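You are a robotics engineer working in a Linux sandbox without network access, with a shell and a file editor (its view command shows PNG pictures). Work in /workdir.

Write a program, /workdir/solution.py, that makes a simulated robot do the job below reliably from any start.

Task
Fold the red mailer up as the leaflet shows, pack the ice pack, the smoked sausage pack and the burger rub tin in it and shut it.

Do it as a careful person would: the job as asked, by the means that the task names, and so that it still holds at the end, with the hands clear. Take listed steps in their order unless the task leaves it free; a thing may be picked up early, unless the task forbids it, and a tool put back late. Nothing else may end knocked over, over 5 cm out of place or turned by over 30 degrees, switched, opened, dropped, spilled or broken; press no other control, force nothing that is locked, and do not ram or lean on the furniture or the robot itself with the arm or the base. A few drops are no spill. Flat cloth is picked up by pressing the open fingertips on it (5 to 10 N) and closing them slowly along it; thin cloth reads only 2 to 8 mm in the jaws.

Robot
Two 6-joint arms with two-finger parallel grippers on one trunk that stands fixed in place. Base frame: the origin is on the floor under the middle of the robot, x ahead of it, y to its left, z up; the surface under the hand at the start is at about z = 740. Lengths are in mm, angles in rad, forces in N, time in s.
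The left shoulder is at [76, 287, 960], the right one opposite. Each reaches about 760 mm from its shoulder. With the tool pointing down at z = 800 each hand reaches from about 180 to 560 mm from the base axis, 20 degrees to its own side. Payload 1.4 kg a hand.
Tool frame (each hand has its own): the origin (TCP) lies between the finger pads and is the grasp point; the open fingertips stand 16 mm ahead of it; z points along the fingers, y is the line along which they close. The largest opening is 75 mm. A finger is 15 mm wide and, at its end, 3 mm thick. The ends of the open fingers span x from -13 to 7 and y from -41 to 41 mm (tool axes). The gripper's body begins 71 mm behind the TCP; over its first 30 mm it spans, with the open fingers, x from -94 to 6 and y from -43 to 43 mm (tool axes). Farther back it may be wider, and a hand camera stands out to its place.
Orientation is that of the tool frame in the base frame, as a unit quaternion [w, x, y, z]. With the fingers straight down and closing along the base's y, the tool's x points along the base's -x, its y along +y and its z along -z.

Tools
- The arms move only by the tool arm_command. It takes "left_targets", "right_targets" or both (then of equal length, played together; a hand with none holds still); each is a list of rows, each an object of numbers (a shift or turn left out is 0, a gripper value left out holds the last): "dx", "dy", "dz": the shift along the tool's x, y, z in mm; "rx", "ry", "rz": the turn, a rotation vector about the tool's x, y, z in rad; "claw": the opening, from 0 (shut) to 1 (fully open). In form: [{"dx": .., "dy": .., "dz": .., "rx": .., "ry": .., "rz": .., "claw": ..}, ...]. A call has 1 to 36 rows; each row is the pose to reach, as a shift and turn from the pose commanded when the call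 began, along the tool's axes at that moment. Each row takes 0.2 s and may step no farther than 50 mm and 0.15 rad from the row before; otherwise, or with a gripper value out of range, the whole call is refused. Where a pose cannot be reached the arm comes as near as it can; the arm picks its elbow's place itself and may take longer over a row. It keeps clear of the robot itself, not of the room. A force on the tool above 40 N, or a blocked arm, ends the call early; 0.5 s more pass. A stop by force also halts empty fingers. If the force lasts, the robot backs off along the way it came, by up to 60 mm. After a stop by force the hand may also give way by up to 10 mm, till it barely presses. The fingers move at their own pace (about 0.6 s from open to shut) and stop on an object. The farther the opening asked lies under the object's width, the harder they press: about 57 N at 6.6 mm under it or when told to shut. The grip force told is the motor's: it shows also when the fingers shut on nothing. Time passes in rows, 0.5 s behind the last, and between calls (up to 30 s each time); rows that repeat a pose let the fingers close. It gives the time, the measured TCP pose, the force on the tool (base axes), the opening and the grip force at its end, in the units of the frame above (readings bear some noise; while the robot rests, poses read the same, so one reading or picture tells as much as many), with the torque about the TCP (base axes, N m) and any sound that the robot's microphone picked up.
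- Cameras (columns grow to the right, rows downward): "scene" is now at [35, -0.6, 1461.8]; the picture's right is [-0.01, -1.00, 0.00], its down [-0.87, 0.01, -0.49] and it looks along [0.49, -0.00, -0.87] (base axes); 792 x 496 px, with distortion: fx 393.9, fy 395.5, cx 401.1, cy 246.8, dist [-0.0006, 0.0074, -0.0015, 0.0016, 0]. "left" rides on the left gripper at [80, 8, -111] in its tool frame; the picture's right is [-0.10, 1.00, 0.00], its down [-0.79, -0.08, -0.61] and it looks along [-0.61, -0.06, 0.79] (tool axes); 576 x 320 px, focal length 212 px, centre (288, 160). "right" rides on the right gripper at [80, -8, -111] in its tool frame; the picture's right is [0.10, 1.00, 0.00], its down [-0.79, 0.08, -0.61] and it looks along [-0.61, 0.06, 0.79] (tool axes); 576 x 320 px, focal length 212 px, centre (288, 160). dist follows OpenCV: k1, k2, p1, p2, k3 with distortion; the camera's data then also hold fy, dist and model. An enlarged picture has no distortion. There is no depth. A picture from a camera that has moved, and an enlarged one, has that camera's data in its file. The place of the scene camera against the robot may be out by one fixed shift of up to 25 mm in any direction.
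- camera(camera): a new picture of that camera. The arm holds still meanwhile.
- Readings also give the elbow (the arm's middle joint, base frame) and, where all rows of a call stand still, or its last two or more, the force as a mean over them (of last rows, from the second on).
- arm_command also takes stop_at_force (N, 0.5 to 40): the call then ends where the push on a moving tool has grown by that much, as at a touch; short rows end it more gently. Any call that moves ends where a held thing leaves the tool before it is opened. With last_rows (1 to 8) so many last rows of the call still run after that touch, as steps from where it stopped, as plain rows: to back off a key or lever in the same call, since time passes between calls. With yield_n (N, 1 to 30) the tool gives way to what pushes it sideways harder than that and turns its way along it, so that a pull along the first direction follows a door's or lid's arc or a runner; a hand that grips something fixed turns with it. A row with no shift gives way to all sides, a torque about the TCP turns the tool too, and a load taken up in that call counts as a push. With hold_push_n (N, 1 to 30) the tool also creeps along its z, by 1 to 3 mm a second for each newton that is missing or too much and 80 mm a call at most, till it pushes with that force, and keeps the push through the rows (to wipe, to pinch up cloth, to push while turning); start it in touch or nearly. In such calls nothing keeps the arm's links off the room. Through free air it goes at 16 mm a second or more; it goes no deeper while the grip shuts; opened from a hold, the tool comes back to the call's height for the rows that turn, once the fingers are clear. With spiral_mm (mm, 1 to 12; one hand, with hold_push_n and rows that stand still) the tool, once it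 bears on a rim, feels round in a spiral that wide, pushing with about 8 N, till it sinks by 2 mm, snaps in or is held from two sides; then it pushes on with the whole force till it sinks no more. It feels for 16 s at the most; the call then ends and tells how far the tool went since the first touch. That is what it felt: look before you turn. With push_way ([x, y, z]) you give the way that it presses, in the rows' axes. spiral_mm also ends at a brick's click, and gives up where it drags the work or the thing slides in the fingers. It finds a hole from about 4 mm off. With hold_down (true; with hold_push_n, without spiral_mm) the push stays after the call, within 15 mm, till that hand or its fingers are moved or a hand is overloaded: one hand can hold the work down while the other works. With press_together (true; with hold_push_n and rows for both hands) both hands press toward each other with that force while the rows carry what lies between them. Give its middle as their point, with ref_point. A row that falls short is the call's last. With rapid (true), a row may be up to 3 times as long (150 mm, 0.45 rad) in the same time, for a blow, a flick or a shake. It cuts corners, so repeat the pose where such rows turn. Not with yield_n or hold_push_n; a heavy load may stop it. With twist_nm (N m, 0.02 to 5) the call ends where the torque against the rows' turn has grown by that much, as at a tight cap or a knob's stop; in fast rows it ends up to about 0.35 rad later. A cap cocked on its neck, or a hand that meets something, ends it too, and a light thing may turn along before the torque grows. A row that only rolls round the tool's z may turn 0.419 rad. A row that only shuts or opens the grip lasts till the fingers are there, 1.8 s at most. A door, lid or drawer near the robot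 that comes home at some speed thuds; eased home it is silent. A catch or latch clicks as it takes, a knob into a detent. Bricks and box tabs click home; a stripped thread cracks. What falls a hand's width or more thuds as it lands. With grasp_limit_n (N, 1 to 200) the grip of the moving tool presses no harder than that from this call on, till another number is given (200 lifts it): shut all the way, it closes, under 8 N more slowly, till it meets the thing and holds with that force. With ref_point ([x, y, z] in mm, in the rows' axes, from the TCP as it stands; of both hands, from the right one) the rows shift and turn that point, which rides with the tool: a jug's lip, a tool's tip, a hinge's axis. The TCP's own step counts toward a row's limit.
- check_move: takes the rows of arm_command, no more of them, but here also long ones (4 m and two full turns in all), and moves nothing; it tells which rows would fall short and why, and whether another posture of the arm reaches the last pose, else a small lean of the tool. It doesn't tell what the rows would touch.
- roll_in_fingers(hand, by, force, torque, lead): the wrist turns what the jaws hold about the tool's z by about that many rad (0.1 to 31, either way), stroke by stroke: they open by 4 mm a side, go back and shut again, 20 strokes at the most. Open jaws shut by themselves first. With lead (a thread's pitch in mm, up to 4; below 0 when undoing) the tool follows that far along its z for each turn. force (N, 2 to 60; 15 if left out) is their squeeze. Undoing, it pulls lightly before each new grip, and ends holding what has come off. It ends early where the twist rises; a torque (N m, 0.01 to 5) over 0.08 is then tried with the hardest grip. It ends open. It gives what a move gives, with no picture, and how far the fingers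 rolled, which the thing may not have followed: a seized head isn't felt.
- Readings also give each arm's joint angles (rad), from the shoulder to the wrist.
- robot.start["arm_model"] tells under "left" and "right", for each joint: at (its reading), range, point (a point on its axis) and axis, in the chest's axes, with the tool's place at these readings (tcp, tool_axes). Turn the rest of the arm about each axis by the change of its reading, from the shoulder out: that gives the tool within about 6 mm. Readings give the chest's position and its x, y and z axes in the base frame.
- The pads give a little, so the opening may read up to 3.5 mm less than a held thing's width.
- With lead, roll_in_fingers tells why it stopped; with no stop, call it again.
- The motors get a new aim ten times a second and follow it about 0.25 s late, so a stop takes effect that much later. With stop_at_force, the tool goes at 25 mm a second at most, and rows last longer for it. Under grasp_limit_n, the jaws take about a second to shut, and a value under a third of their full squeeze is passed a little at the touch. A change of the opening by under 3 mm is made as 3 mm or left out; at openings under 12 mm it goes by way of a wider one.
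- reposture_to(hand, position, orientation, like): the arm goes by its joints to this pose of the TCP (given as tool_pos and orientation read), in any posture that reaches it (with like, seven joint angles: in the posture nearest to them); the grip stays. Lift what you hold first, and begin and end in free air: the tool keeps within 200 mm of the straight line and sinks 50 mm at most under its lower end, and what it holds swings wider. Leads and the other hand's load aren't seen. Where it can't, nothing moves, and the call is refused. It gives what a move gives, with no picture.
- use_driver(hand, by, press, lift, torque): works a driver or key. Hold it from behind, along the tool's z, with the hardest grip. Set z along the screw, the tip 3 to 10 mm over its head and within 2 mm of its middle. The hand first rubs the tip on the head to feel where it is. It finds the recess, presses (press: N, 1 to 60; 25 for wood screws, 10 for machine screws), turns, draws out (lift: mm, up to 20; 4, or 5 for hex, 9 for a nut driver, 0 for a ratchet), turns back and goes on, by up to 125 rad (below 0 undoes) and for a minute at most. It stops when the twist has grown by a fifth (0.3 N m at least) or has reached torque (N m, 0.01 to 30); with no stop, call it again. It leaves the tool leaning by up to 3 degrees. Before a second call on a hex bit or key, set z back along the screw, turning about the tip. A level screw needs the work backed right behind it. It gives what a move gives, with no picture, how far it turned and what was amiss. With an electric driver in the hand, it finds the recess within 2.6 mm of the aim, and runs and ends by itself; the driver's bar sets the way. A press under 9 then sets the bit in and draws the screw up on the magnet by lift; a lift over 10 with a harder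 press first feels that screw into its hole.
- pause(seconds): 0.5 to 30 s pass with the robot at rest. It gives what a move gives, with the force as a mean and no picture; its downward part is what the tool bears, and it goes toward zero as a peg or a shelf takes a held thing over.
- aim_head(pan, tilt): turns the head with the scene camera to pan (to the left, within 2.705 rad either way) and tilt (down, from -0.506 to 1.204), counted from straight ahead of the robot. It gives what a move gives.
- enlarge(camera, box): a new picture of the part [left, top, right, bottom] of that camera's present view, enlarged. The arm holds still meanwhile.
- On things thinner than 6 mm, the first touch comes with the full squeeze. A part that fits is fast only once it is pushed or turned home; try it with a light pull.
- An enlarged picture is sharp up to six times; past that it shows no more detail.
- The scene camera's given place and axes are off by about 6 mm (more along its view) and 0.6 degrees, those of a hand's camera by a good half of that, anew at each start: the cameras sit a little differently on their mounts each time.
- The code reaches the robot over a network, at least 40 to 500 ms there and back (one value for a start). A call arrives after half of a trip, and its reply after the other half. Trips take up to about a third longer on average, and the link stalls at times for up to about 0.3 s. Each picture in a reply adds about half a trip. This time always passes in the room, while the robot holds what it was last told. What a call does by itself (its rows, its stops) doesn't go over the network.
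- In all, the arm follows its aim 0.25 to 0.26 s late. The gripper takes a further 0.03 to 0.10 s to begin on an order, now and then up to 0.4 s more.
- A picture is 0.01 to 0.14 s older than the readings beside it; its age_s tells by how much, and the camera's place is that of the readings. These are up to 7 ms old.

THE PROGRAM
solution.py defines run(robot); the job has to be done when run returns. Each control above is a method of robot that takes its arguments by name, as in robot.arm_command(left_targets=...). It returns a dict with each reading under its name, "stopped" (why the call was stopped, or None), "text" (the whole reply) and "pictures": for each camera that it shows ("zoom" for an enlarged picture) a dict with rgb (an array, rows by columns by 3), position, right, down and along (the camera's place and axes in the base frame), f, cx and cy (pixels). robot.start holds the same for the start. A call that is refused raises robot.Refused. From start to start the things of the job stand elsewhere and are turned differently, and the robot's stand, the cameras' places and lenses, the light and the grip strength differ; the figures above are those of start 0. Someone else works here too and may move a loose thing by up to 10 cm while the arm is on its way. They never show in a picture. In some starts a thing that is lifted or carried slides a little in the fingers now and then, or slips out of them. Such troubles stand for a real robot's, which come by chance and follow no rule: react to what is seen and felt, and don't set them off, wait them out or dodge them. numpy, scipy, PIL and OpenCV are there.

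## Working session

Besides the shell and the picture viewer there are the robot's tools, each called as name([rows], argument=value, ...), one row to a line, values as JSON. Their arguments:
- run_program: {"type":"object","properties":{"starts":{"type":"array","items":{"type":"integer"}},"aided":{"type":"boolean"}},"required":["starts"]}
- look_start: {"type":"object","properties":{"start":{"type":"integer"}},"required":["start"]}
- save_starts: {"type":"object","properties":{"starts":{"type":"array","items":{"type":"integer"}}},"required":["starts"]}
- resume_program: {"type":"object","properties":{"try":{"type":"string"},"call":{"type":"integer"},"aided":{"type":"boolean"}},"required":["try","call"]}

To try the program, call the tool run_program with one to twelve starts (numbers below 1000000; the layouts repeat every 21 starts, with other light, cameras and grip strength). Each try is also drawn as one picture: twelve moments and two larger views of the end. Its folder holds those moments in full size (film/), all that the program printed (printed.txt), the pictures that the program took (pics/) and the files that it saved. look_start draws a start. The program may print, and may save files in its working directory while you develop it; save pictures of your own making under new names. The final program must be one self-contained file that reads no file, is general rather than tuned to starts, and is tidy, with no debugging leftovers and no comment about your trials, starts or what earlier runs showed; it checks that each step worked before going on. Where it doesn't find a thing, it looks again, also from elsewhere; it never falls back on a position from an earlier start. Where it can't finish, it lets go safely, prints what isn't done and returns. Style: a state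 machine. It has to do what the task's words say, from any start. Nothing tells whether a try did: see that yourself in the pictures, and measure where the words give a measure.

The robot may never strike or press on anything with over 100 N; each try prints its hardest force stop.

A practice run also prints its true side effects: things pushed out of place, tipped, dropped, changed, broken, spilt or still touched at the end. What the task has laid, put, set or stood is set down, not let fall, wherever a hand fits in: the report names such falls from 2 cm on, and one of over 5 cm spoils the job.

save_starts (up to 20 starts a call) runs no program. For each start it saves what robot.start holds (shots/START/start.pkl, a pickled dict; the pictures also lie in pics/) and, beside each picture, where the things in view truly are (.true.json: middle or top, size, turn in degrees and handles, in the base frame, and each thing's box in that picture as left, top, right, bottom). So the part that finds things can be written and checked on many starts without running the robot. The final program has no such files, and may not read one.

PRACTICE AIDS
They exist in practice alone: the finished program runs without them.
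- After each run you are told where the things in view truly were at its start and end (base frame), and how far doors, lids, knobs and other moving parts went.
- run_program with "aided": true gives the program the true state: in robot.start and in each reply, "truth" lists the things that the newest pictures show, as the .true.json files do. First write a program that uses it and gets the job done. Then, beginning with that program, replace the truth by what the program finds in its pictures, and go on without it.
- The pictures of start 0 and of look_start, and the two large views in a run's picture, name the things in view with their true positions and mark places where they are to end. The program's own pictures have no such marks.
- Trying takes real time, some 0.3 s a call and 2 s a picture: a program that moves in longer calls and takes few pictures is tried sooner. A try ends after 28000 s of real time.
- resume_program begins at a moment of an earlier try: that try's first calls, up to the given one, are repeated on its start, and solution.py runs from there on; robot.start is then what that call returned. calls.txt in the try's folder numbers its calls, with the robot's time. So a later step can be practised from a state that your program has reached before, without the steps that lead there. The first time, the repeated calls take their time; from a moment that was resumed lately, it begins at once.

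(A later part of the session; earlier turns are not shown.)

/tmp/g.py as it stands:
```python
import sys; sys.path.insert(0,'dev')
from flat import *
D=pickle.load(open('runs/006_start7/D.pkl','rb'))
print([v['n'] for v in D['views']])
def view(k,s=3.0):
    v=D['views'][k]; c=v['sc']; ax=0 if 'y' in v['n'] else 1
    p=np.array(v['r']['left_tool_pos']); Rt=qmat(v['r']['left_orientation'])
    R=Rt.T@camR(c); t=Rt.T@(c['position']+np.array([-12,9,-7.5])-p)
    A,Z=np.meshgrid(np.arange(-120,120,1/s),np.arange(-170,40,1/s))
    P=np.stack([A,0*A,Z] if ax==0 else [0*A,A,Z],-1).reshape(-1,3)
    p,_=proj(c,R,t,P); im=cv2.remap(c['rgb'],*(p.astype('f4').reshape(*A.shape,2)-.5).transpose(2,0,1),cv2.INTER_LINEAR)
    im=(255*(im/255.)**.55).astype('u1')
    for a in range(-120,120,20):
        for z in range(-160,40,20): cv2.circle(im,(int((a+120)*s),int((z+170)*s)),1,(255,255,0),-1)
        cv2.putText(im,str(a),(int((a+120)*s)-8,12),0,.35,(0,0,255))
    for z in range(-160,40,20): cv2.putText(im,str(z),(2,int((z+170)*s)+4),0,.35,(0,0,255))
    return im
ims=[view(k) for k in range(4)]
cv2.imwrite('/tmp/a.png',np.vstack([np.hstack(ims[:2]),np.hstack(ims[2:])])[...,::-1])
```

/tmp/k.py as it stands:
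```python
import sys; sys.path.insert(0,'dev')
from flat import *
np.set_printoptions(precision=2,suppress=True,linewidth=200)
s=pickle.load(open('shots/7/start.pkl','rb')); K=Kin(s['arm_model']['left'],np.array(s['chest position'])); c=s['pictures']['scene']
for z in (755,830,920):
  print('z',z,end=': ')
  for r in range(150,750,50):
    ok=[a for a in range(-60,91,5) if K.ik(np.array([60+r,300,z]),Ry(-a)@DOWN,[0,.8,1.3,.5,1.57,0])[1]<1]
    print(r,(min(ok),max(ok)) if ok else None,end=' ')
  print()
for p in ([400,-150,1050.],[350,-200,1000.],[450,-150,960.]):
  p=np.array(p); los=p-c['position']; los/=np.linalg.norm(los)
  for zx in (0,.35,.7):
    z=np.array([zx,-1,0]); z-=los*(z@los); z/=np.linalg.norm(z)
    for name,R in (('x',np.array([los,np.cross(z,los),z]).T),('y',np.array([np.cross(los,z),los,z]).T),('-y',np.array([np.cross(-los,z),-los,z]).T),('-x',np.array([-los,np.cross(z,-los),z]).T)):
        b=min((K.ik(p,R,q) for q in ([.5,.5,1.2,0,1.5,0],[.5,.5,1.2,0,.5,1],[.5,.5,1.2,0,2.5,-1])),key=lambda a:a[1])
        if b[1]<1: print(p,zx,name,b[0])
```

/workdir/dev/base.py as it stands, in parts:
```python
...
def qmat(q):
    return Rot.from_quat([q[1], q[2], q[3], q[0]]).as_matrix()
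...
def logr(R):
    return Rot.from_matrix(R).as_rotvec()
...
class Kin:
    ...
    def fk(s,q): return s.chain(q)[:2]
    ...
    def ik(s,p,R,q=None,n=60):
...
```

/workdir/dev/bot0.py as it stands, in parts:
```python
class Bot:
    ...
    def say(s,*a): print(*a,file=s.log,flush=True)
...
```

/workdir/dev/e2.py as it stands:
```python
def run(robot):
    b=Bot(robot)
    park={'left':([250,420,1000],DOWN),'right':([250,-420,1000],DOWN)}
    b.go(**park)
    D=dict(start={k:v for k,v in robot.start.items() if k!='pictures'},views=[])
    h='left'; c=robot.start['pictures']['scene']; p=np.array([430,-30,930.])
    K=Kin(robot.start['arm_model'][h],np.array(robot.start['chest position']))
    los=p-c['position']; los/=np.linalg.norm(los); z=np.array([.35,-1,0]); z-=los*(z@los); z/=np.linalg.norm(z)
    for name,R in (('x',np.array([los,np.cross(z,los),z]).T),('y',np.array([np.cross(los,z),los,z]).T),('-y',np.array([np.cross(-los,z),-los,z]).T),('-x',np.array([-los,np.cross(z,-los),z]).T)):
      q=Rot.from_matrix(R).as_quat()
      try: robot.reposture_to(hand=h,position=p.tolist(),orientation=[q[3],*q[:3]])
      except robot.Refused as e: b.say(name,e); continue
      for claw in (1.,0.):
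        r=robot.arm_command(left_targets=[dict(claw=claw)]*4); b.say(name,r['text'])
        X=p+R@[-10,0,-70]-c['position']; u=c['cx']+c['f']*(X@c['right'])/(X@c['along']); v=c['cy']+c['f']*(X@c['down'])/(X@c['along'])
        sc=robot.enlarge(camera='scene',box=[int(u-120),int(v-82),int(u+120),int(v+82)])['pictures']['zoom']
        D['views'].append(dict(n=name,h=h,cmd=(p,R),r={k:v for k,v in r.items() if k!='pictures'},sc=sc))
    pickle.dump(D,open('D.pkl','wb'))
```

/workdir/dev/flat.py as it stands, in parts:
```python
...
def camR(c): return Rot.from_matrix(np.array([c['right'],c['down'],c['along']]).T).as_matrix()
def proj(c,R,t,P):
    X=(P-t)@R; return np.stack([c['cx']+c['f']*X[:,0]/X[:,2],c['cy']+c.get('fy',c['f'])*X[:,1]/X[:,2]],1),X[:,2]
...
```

```bash
cd /workdir
sed -i 's/np.array(\[zx,-1,0\])/np.array([zx,-1.,0])/; s/for z in (755,830,920)/for z in ()/' /tmp/k.py; python3 /tmp/k.py
```

```text
[ 400. -150. 1050.] 0 x [ 0.68  0.65  1.84 -1.36  0.52 -0.36]
[ 400. -150. 1050.] 0 y [ 0.62  0.84  1.5  -1.27  0.47  1.26]
[ 400. -150. 1050.] 0 -y [ 0.71  0.81  1.84 -1.51  0.55 -1.96]
[ 350. -200. 1000.] 0 y [ 0.76  1.01  1.51 -1.49  0.61  1.38]
[ 450. -150.  960.] 0 x [ 0.62  0.95  1.66 -1.46  0.49 -0.35]
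[ 450. -150.  960.] 0 y [ 0.57  1.15  1.26 -1.3   0.45  1.27]
```

```bash
cd /workdir; sed -i "s/p=np.array(\[430,-30,930.\])/p=np.array([400,-150,1050.])/; s/z=np.array(\[.35,-1,0\])/z=np.array([0.,-1,0])/; s/    b.go(\*\*park)/    b.go(left=park['left'],right=([200,-560,1000],Rz(-50)@DOWN))/" dev/e2.py; cat dev/base.py dev/bot0.py dev/e2.py > solution.py
```

```text
(no output)
```

run_program(starts=[7], aided=true)

```text
start 7: the program ran to its end; ended at 4 s after 5 calls; force stops 0; side effects: none; picture: runs/007_start7/film.png
truly, at the start (base frame, mm): red mailer middle [395.0, 51.0, 741.0], turned -86.0 degrees; ice pack middle [435.0, -265.0, 749.0], turned 174.0 degrees; red mailer inside top [399.0, 51.0, 743.0], turned -86.0 degrees; smoked sausage pack middle [345.0, 481.0, 749.0], turned 136.0 degrees; burger rub tin middle [295.0, -374.0, 749.0], turned 124.0 degrees; red mailer left outer wall middle [385.0, 193.0, 741.0], turned to 0.0 degrees (shut 90.0, open 0.0); red mailer right front ear middle [305.0, -90.0, 741.0], turned to -0.0 degrees (shut 90.0, open 0.0); red mailer left wall top middle [382.0, 231.0, 741.0], turned to 0.0 degrees (shut 90.0, open 0.0); red mailer left front ear middle [286.0, 179.0, 741.0], turned to -0.0 degrees (shut 90.0, open 0.0); red mailer left inner wall middle [379.0, 267.0, 741.0], turned to 0.0 degrees (shut 90.0, open 0.0); red mailer right wall top middle [407.0, -128.0, 741.0], turned to 0.0 degrees (shut 90.0, open 0.0); red mailer right inner wall middle [410.0, -165.0, 741.0], turned to 0.0 degrees (shut 90.0, open 0.0); red mailer right outer wall middle [405.0, -91.0, 741.0], turned to 0.0 degrees (shut 90.0, open 0.0); red mailer left back ear middle [484.0, 193.0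, 741.0], turned to 0.0 degrees (shut 90.0, open 0.0); red mailer front wall middle [295.0, 44.0, 741.0], turned to 0.0 degrees (shut 90.0, open 0.0); red mailer back wall middle [495.0, 58.0, 741.0], turned to -0.0 degrees (shut 90.0, open 0.0)
truly, at the end (base frame, mm): red mailer middle [395.0, 51.0, 741.0], turned -86.0 degrees; ice pack middle [435.0, -265.0, 749.0], turned 174.0 degrees; red mailer inside top [399.0, 51.0, 743.0], turned -86.0 degrees; smoked sausage pack middle [345.0, 481.0, 749.0], turned 136.0 degrees; burger rub tin middle [295.0, -374.0, 749.0], turned 124.0 degrees; red mailer left inner wall middle [379.0, 267.0, 741.0], turned to 0.0 degrees (shut 90.0, open 0.0); red mailer left wall top middle [382.0, 231.0, 741.0], turned to 0.0 degrees (shut 90.0, open 0.0); red mailer left front ear middle [286.0, 179.0, 741.0], turned to -0.0 degrees (shut 90.0, open 0.0); red mailer left outer wall middle [385.0, 193.0, 741.0], turned to 0.0 degrees (shut 90.0, open 0.0); leaflet middle [620.0, 483.0, 873.0], turned -107.0 degrees; red mailer left back ear middle [484.0, 193.0, 741.0], turned to 0.0 degrees (shut 90.0, open 0.0)
truly, parts that move: red mailer left outer wall turns from 90 (shut) to 0 (open) degrees: 0 at the start, 0 to 0 on the way, 0 at the end; red mailer right front ear turns from 90 (shut) to 0 (open) degrees: -0 at the start, -0 to -0 on the way, -0 at the end; red mailer left wall top turns from 90 (shut) to 0 (open) degrees: 0 at the start, 0 to 0 on the way, 0 at the end; red mailer left front ear turns from 90 (shut) to 0 (open) degrees: -0 at the start, -0 to -0 on the way, -0 at the end; red mailer left inner wall turns from 90 (shut) to 0 (open) degrees: 0 at the start, 0 to 0 on the way, 0 at the end; red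 mailer right wall top turns from 90 (shut) to 0 (open) degrees: 0 at the start, 0 to 0 on the way, 0 at the end; red mailer right inner wall turns from 90 (shut) to 0 (open) degrees: 0 at the start, 0 to 0 on the way, 0 at the end; red mailer right outer wall turns from 90 (shut) to 0 (open) degrees: 0 at the start, 0 to 0 on the way, 0 at the end
```

```bash
cd /workdir; rm /tmp/a.png; sed -i 's/006_start7/007_start7/' /tmp/g.py; python3 /tmp/g.py
```

```text
[]Traceback (most recent call last):
  File "/tmp/g.py", line 18, in <module>
    ims=[view(k) for k in range(4)]
         ~~~~^^^
  File "/tmp/g.py", line 6, in view
    v=D['views'][k]; c=v['sc']; ax=0 if 'y' in v['n'] else 1
      ~~~~~~~~~~^^^
IndexError: list index out of range
```

View /tmp/a.png

```text
The path /tmp/a.png does not exist. Please provide a valid path.
```

```bash
cd /workdir; tail -2 runs/007_start7/log.txt | cut -c1-200; python3 - <<'E'
s=open('dev/e2.py').read()
a=s.index("      q=Rot.from_matrix(R).as_quat()"); b=s.index("      for claw in (1.,0.):")
s=s[:a]+"""      q1,e=K.ik(p,R,[.68,.65,1.84,-1.36,.52,{'x':-.36,'y':1.26,'-y':-1.96,'-x':0}[name]])
      if e>1: continue
      q0=np.array(b.last['left_joint angles'])[J]; n=int(np.abs(q1-q0).sum()/.1)+1; P=[K.fk(q0+(q1-q0)*i/n) for i in range(1,n+1)]
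      for i in range(0,n,30):
        p0,R0=b.cmd[h]; rows=[dict(zip(('dx','dy','dz','rx','ry','rz'),map(float,np.r_[R0.T@(a-p0),logr(R0.T@A)]))) for a,A in P[i:i+30]]
        b.last=robot.arm_command(left_targets=rows); b.cmd[h]=P[i:i+30][-1]; b.say(b.last['stopped'])
"""+s[b:]
open('dev/e2.py','w').write(s)
E
cat dev/base.py dev/bot0.py dev/e2.py > solution.py
```

```text
-y it found no way there; nothing moved
-x it found no way there; nothing moved
```

run_program(starts=[7], aided=true)

```text
start 7: the program ran to its end; ended at 45 s after 18 calls; force stops 0; side effects: none; picture: runs/008_start7/film.png
truly, at the start (base frame, mm): red mailer middle [395.0, 51.0, 741.0], turned -86.0 degrees; ice pack middle [435.0, -265.0, 749.0], turned 174.0 degrees; red mailer inside top [399.0, 51.0, 743.0], turned -86.0 degrees; smoked sausage pack middle [345.0, 481.0, 749.0], turned 136.0 degrees; burger rub tin middle [295.0, -374.0, 749.0], turned 124.0 degrees; red mailer left outer wall middle [385.0, 193.0, 741.0], turned to 0.0 degrees (shut 90.0, open 0.0); red mailer right front ear middle [305.0, -90.0, 741.0], turned to -0.0 degrees (shut 90.0, open 0.0); red mailer left wall top middle [382.0, 231.0, 741.0], turned to 0.0 degrees (shut 90.0, open 0.0); red mailer left front ear middle [286.0, 179.0, 741.0], turned to -0.0 degrees (shut 90.0, open 0.0); red mailer left inner wall middle [379.0, 267.0, 741.0], turned to 0.0 degrees (shut 90.0, open 0.0); red mailer right wall top middle [407.0, -128.0, 741.0], turned to 0.0 degrees (shut 90.0, open 0.0); red mailer right inner wall middle [410.0, -165.0, 741.0], turned to 0.0 degrees (shut 90.0, open 0.0); red mailer right outer wall middle [405.0, -91.0, 741.0], turned to 0.0 degrees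 (shut 90.0, open 0.0); red mailer left back ear middle [484.0, 193.0, 741.0], turned to 0.0 degrees (shut 90.0, open 0.0); red mailer front wall middle [295.0, 44.0, 741.0], turned to 0.0 degrees (shut 90.0, open 0.0); red mailer back wall middle [495.0, 58.0, 741.0], turned to -0.0 degrees (shut 90.0, open 0.0)
truly, at the end (base frame, mm): red mailer middle [395.0, 51.0, 741.0], turned -86.0 degrees; ice pack middle [435.0, -265.0, 749.0], turned 174.0 degrees; red mailer inside top [399.0, 51.0, 743.0], turned -86.0 degrees; smoked sausage pack middle [345.0, 481.0, 749.0], turned 136.0 degrees; burger rub tin middle [295.0, -374.0, 749.0], turned 124.0 degrees; red mailer right inner wall middle [410.0, -165.0, 741.0], turned to 0.0 degrees (shut 90.0, open 0.0); red mailer right wall top middle [407.0, -128.0, 741.0], turned to 0.0 degrees (shut 90.0, open 0.0); red mailer right outer wall middle [405.0, -91.0, 741.0], turned to 0.0 degrees (shut 90.0, open 0.0); red mailer right back ear middle [503.0, -77.0, 741.0], turned to 0.0 degrees (shut 90.0, open 0.0); red mailer right front ear middle [305.0, -90.0, 741.0], turned to -0.0 degrees (shut 90.0, open 0.0); red mailer right lid wing middle [603.0, -57.0, 741.0], turned to 0.0 degrees (shut 90.0, open 0.0); red mailer back wall middle [495.0, 58.0, 741.0], turned to -0.0 degrees (shut 90.0, open 0.0); red mailer front wall middle [295.0, 44.0, 741.0], turned to 0.0 degrees (shut 90.0, open 0.0); red mailer lid middle [594.0, 65.0, 741.0], turned to -0.0 degrees (shut 90.0, open 0.0)
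truly, parts that move: red mailer left outer wall turns from 90 (shut) to 0 (open) degrees: 0 at the start, 0 to 0 on the way, 0 at the end; red mailer right front ear turns from 90 (shut) to 0 (open) degrees: -0 at the start, -0 to -0 on the way, -0 at the end; red mailer left wall top turns from 90 (shut) to 0 (open) degrees: 0 at the start, 0 to 0 on the way, 0 at the end; red mailer left front ear turns from 90 (shut) to 0 (open) degrees: -0 at the start, -0 to -0 on the way, -0 at the end; red mailer left inner wall turns from 90 (shut) to 0 (open) degrees: 0 at the start, 0 to 0 on the way, 0 at the end; red mailer right wall top turns from 90 (shut) to 0 (open) degrees: 0 at the start, 0 to 0 on the way, 0 at the end; red mailer right inner wall turns from 90 (shut) to 0 (open) degrees: 0 at the start, 0 to 0 on the way, 0 at the end; red mailer right outer wall turns from 90 (shut) to 0 (open) degrees: 0 at the start, 0 to 0 on the way, 0 at the end
```

```bash
cd /workdir; sed -i 's/007_start7/008_start7/' /tmp/g.py; python3 /tmp/g.py; grep -v -E '^(left_|right_|chest|head|left j|right j)' runs/008*/log.txt | cut -c1-250
```

```text
['x', 'x', 'y', 'y', '-y', '-y']
left t 3.1 cmd [ 250.  420. 1000.] err [ 0.6  1.7 -4.2] [0.1 0.3 0. ] F [-1.6, -1.1, -3.5] None
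right t 3.1 cmd [ 200. -560. 1000.] err [-2.7 -0.7 -1.9] [-0.4  0.  -0.3] F [-2.2, 3.9, -2.5] None
None
None
x clock: 17.9
x clock: 20.2
None
y clock: 28.2
y clock: 30.6
None
None
-y clock: 42.4
-y clock: 44.7
```

View /tmp/a.png

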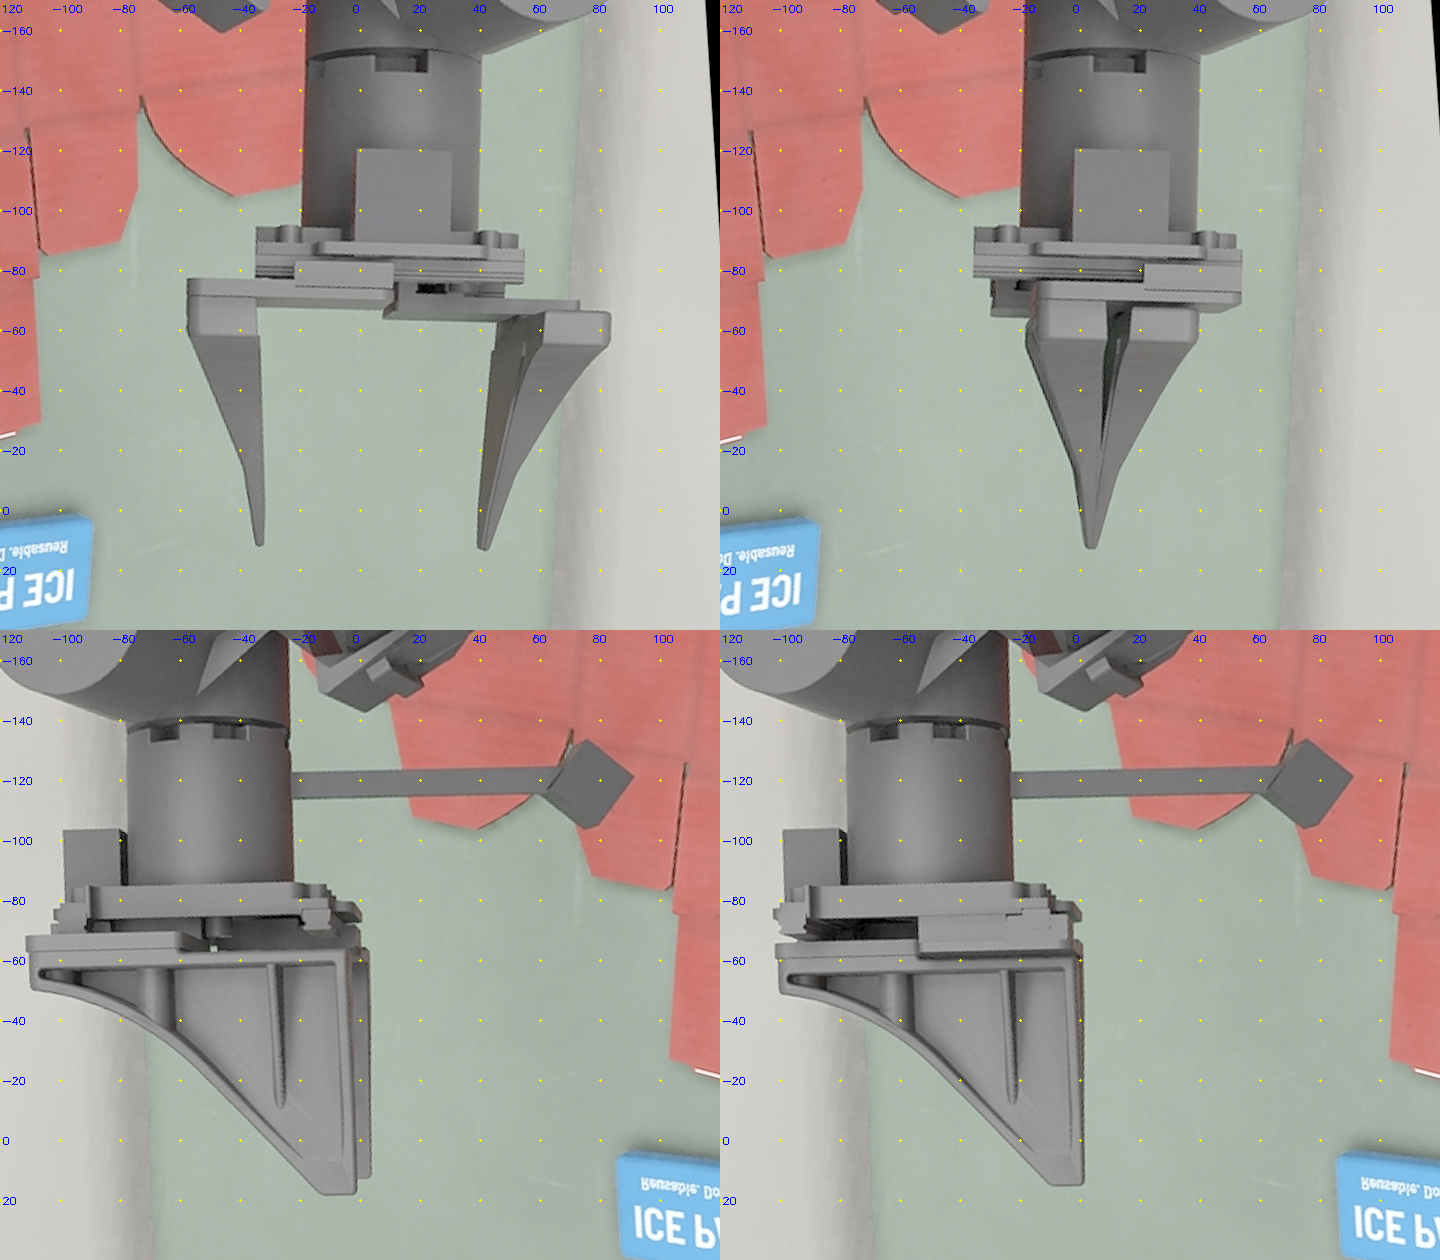

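```bash
cd /workdir
cat > /tmp/t.py <<'E'
import sys; sys.path.insert(0,'dev')
from flat import *
np.set_printoptions(precision=1,suppress=True,linewidth=200)
for h in('left','right'):
  out=[]
  for i in range(20):
    s=pickle.load(open(f'shots/{i}/start.pkl','rb')); c=s['pictures'][h]
    p=np.array(s[h+'_tool_pos']); R=qmat(s[h+'_orientation']); Rc=R.T@camR(c); tc=R.T@(c['position']-p)
    tips=np.array([[6,-39,16],[6,39,16.]]); px,_=proj(c,Rc,tc,tips)
    v=c['rgb'].max(2).astype('f4'); o=[]
    for u0,v0 in px:
        a,b=int(u0)-14,int(v0)-14; w=v[b:b+34,a:a+29]; dark=np.percentile(w,4); bg=np.percentile(w[:8],30); m=np.clip((bg-w)/(bg-dark),0,1)
        rows=(m>.6).sum(1); t=np.argmax(rows>=2); cx=(m[t:t+5]*(m[t:t+5]>.4)*np.arange(29)).sum()/(m[t:t+5]*(m[t:t+5]>.4)).sum()
        o+= [a+cx+.5-u0,b+t-v0]
    out.append(o)
    if i<4: print(h,c['f'],c['rgb'].shape,tc,px.ravel(),np.array(o),s[h+'_grip_width'])
  print(np.median(out,0),np.std(out,0))
for i in range(20):
    s=pickle.load(open(f'shots/{i}/start.pkl','rb')); c=s['pictures']['scene']; print(i,c['position'],c['f'],s['head pan, tilt'],s['left_tool_pos'],s['right_tool_pos'],s['pictures']['left']['f'])
E
python3 /tmp/t.py
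```

```text
left 212.3 (320, 576, 3) [  80.7    8.7 -110.7] [230.5 138.6 343.2 129. ] [-0.2 -2.6  1.5 -2. ] 75.0
left 212.3 (320, 576, 3) [  80.9    8.5 -110.6] [231.2 138.8 343.9 129.2] [-0.8  0.2  2.8 -1.2] 75.0
left 212.3 (320, 576, 3) [  80.     8.3 -110.7] [230.8 137.6 343.9 128. ] [-2.1  0.4  4.2 -1. ] 75.0
left 212.3 (320, 576, 3) [  81.5    7.8 -110.6] [232.  139.1 344.5 129.5] [3.6 2.9 8.9 1.5] 74.9
[-0.2  0.3  2.8 -0.1] [3.3 2.6 3.8 2.6]
right 212.3 (320, 576, 3) [  80.9   -8.2 -109.2] [231.7 130.2 345.2 139.8] [-9.7  5.8 -6.7  6.2] 75.0
right 212.3 (320, 576, 3) [  80.    -8.  -109.3] [231.6 128.9 345.5 138.6] [-2.2  0.1  0.4  0.4] 75.0
right 212.3 (320, 576, 3) [  80.7   -7.9 -109.5] [231.2 129.8 344.7 139.4] [ 0.3 -0.8  5.7 -0.4] 75.0
right 212.3 (320, 576, 3) [  80.1   -8.3 -109.1] [231.6 129.1 345.6 138.8] [ 1.  -3.1  6.6 -0.8] 74.9
[-1.1 -1.4  0.4 -0.4] [4.3 4.3 4.1 3.2]
0 [  35.    -0.6 1461.8] 393.9 [-0.007, 1.059] [249.5, 110.6, 1020.9] [256.4, -91.1, 1009.0] 212.3
1 [  34.5   -0.9 1461.5] 325.4 [-0.01, 1.065] [261.0, 85.1, 986.2] [285.7, -172.6, 1001.6] 212.3
2 [  24.8   19.  1455.7] 326.8 [0.264, 1.138] [311.3, 118.7, 975.0] [307.7, -130.6, 976.1] 212.3
3 [  40.5   -3.9 1467.1] 348.1 [-0.045, 0.997] [274.0, -6.0, 952.2] [293.6, -332.5, 951.3] 212.3
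4 [  34.7    3.1 1461.7] 326.4 [0.038, 1.061] [317.4, 100.8, 950.0] [330.4, -216.5, 951.0] 212.3
5 [  31.3   13.2 1459.7] 310.0 [0.169, 1.086] [311.7, 120.6, 998.0] [349.0, -183.9, 950.4] 212.3
6 [  21.6   30.1 1456.2] 308.4 [0.419, 1.133] [311.1, 120.3, 951.9] [308.7, -125.9, 951.3] 212.3
7 [  29.6   17.8 1459.1] 295.9 [0.232, 1.094] [356.7, 174.5, 951.5] [308.4, -129.4, 951.6] 212.3
8 [  44.5    7.3 1471.5] 310.7 [0.08, 0.948] [266.4, 67.7, 982.8] [351.5, -178.9, 951.5] 212.3
9 [  44.1  -24.9 1474.4] 383.5 [-0.271, 0.916] [293.1, 413.1, 984.3] [327.3, -293.0, 1010.9] 212.3
10 [  36.4  -12.8 1464.1] 332.7 [-0.154, 1.031] [272.5, 30.2, 952.2] [315.1, -236.9, 1017.2] 212.3
11 [  43.6  -14.7 1471.5] 345.7 [-0.162, 0.948] [355.3, 482.7, 951.9] [333.3, -211.7, 950.8] 212.3
12 [  32.6    2.8 1459.8] 380.5 [0.035, 1.084] [320.0, 100.0, 951.9] [348.7, -186.3, 951.6] 212.3
13 [  40.1   -7.  1466.9] 382.3 [-0.082, 1.0] [271.3, 35.6, 988.6] [332.5, -215.8, 950.8] 212.3
14 [  43.1   11.1 1470.2] 303.9 [0.124, 0.962] [272.5, 24.4, 953.0] [363.9, -299.0, 951.6] 212.3
15 [  33.7   -3.5 1460.8] 357.0 [-0.044, 1.072] [357.7, 168.9, 950.7] [311.1, -118.8, 977.1] 212.3
16 [  34.5    9.7 1461.9] 385.8 [0.119, 1.058] [385.1, 199.4, 951.5] [292.0, -163.1, 1026.2] 212.3
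17 [  34.1  -12.5 1462. ] 374.2 [-0.155, 1.058] [271.6, -23.7, 953.4] [354.9, -324.9, 951.8] 212.3
18 [  30.9  -11.3 1459.1] 405.4 [-0.145, 1.093] [269.5, 38.6, 973.6] [315.6, -232.0, 952.2] 212.3
19 [  30.5   20.1 1460.2] 325.2 [0.257, 1.079] [336.3, 205.7, 950.2] [316.5, -102.9, 950.9] 212.3
```

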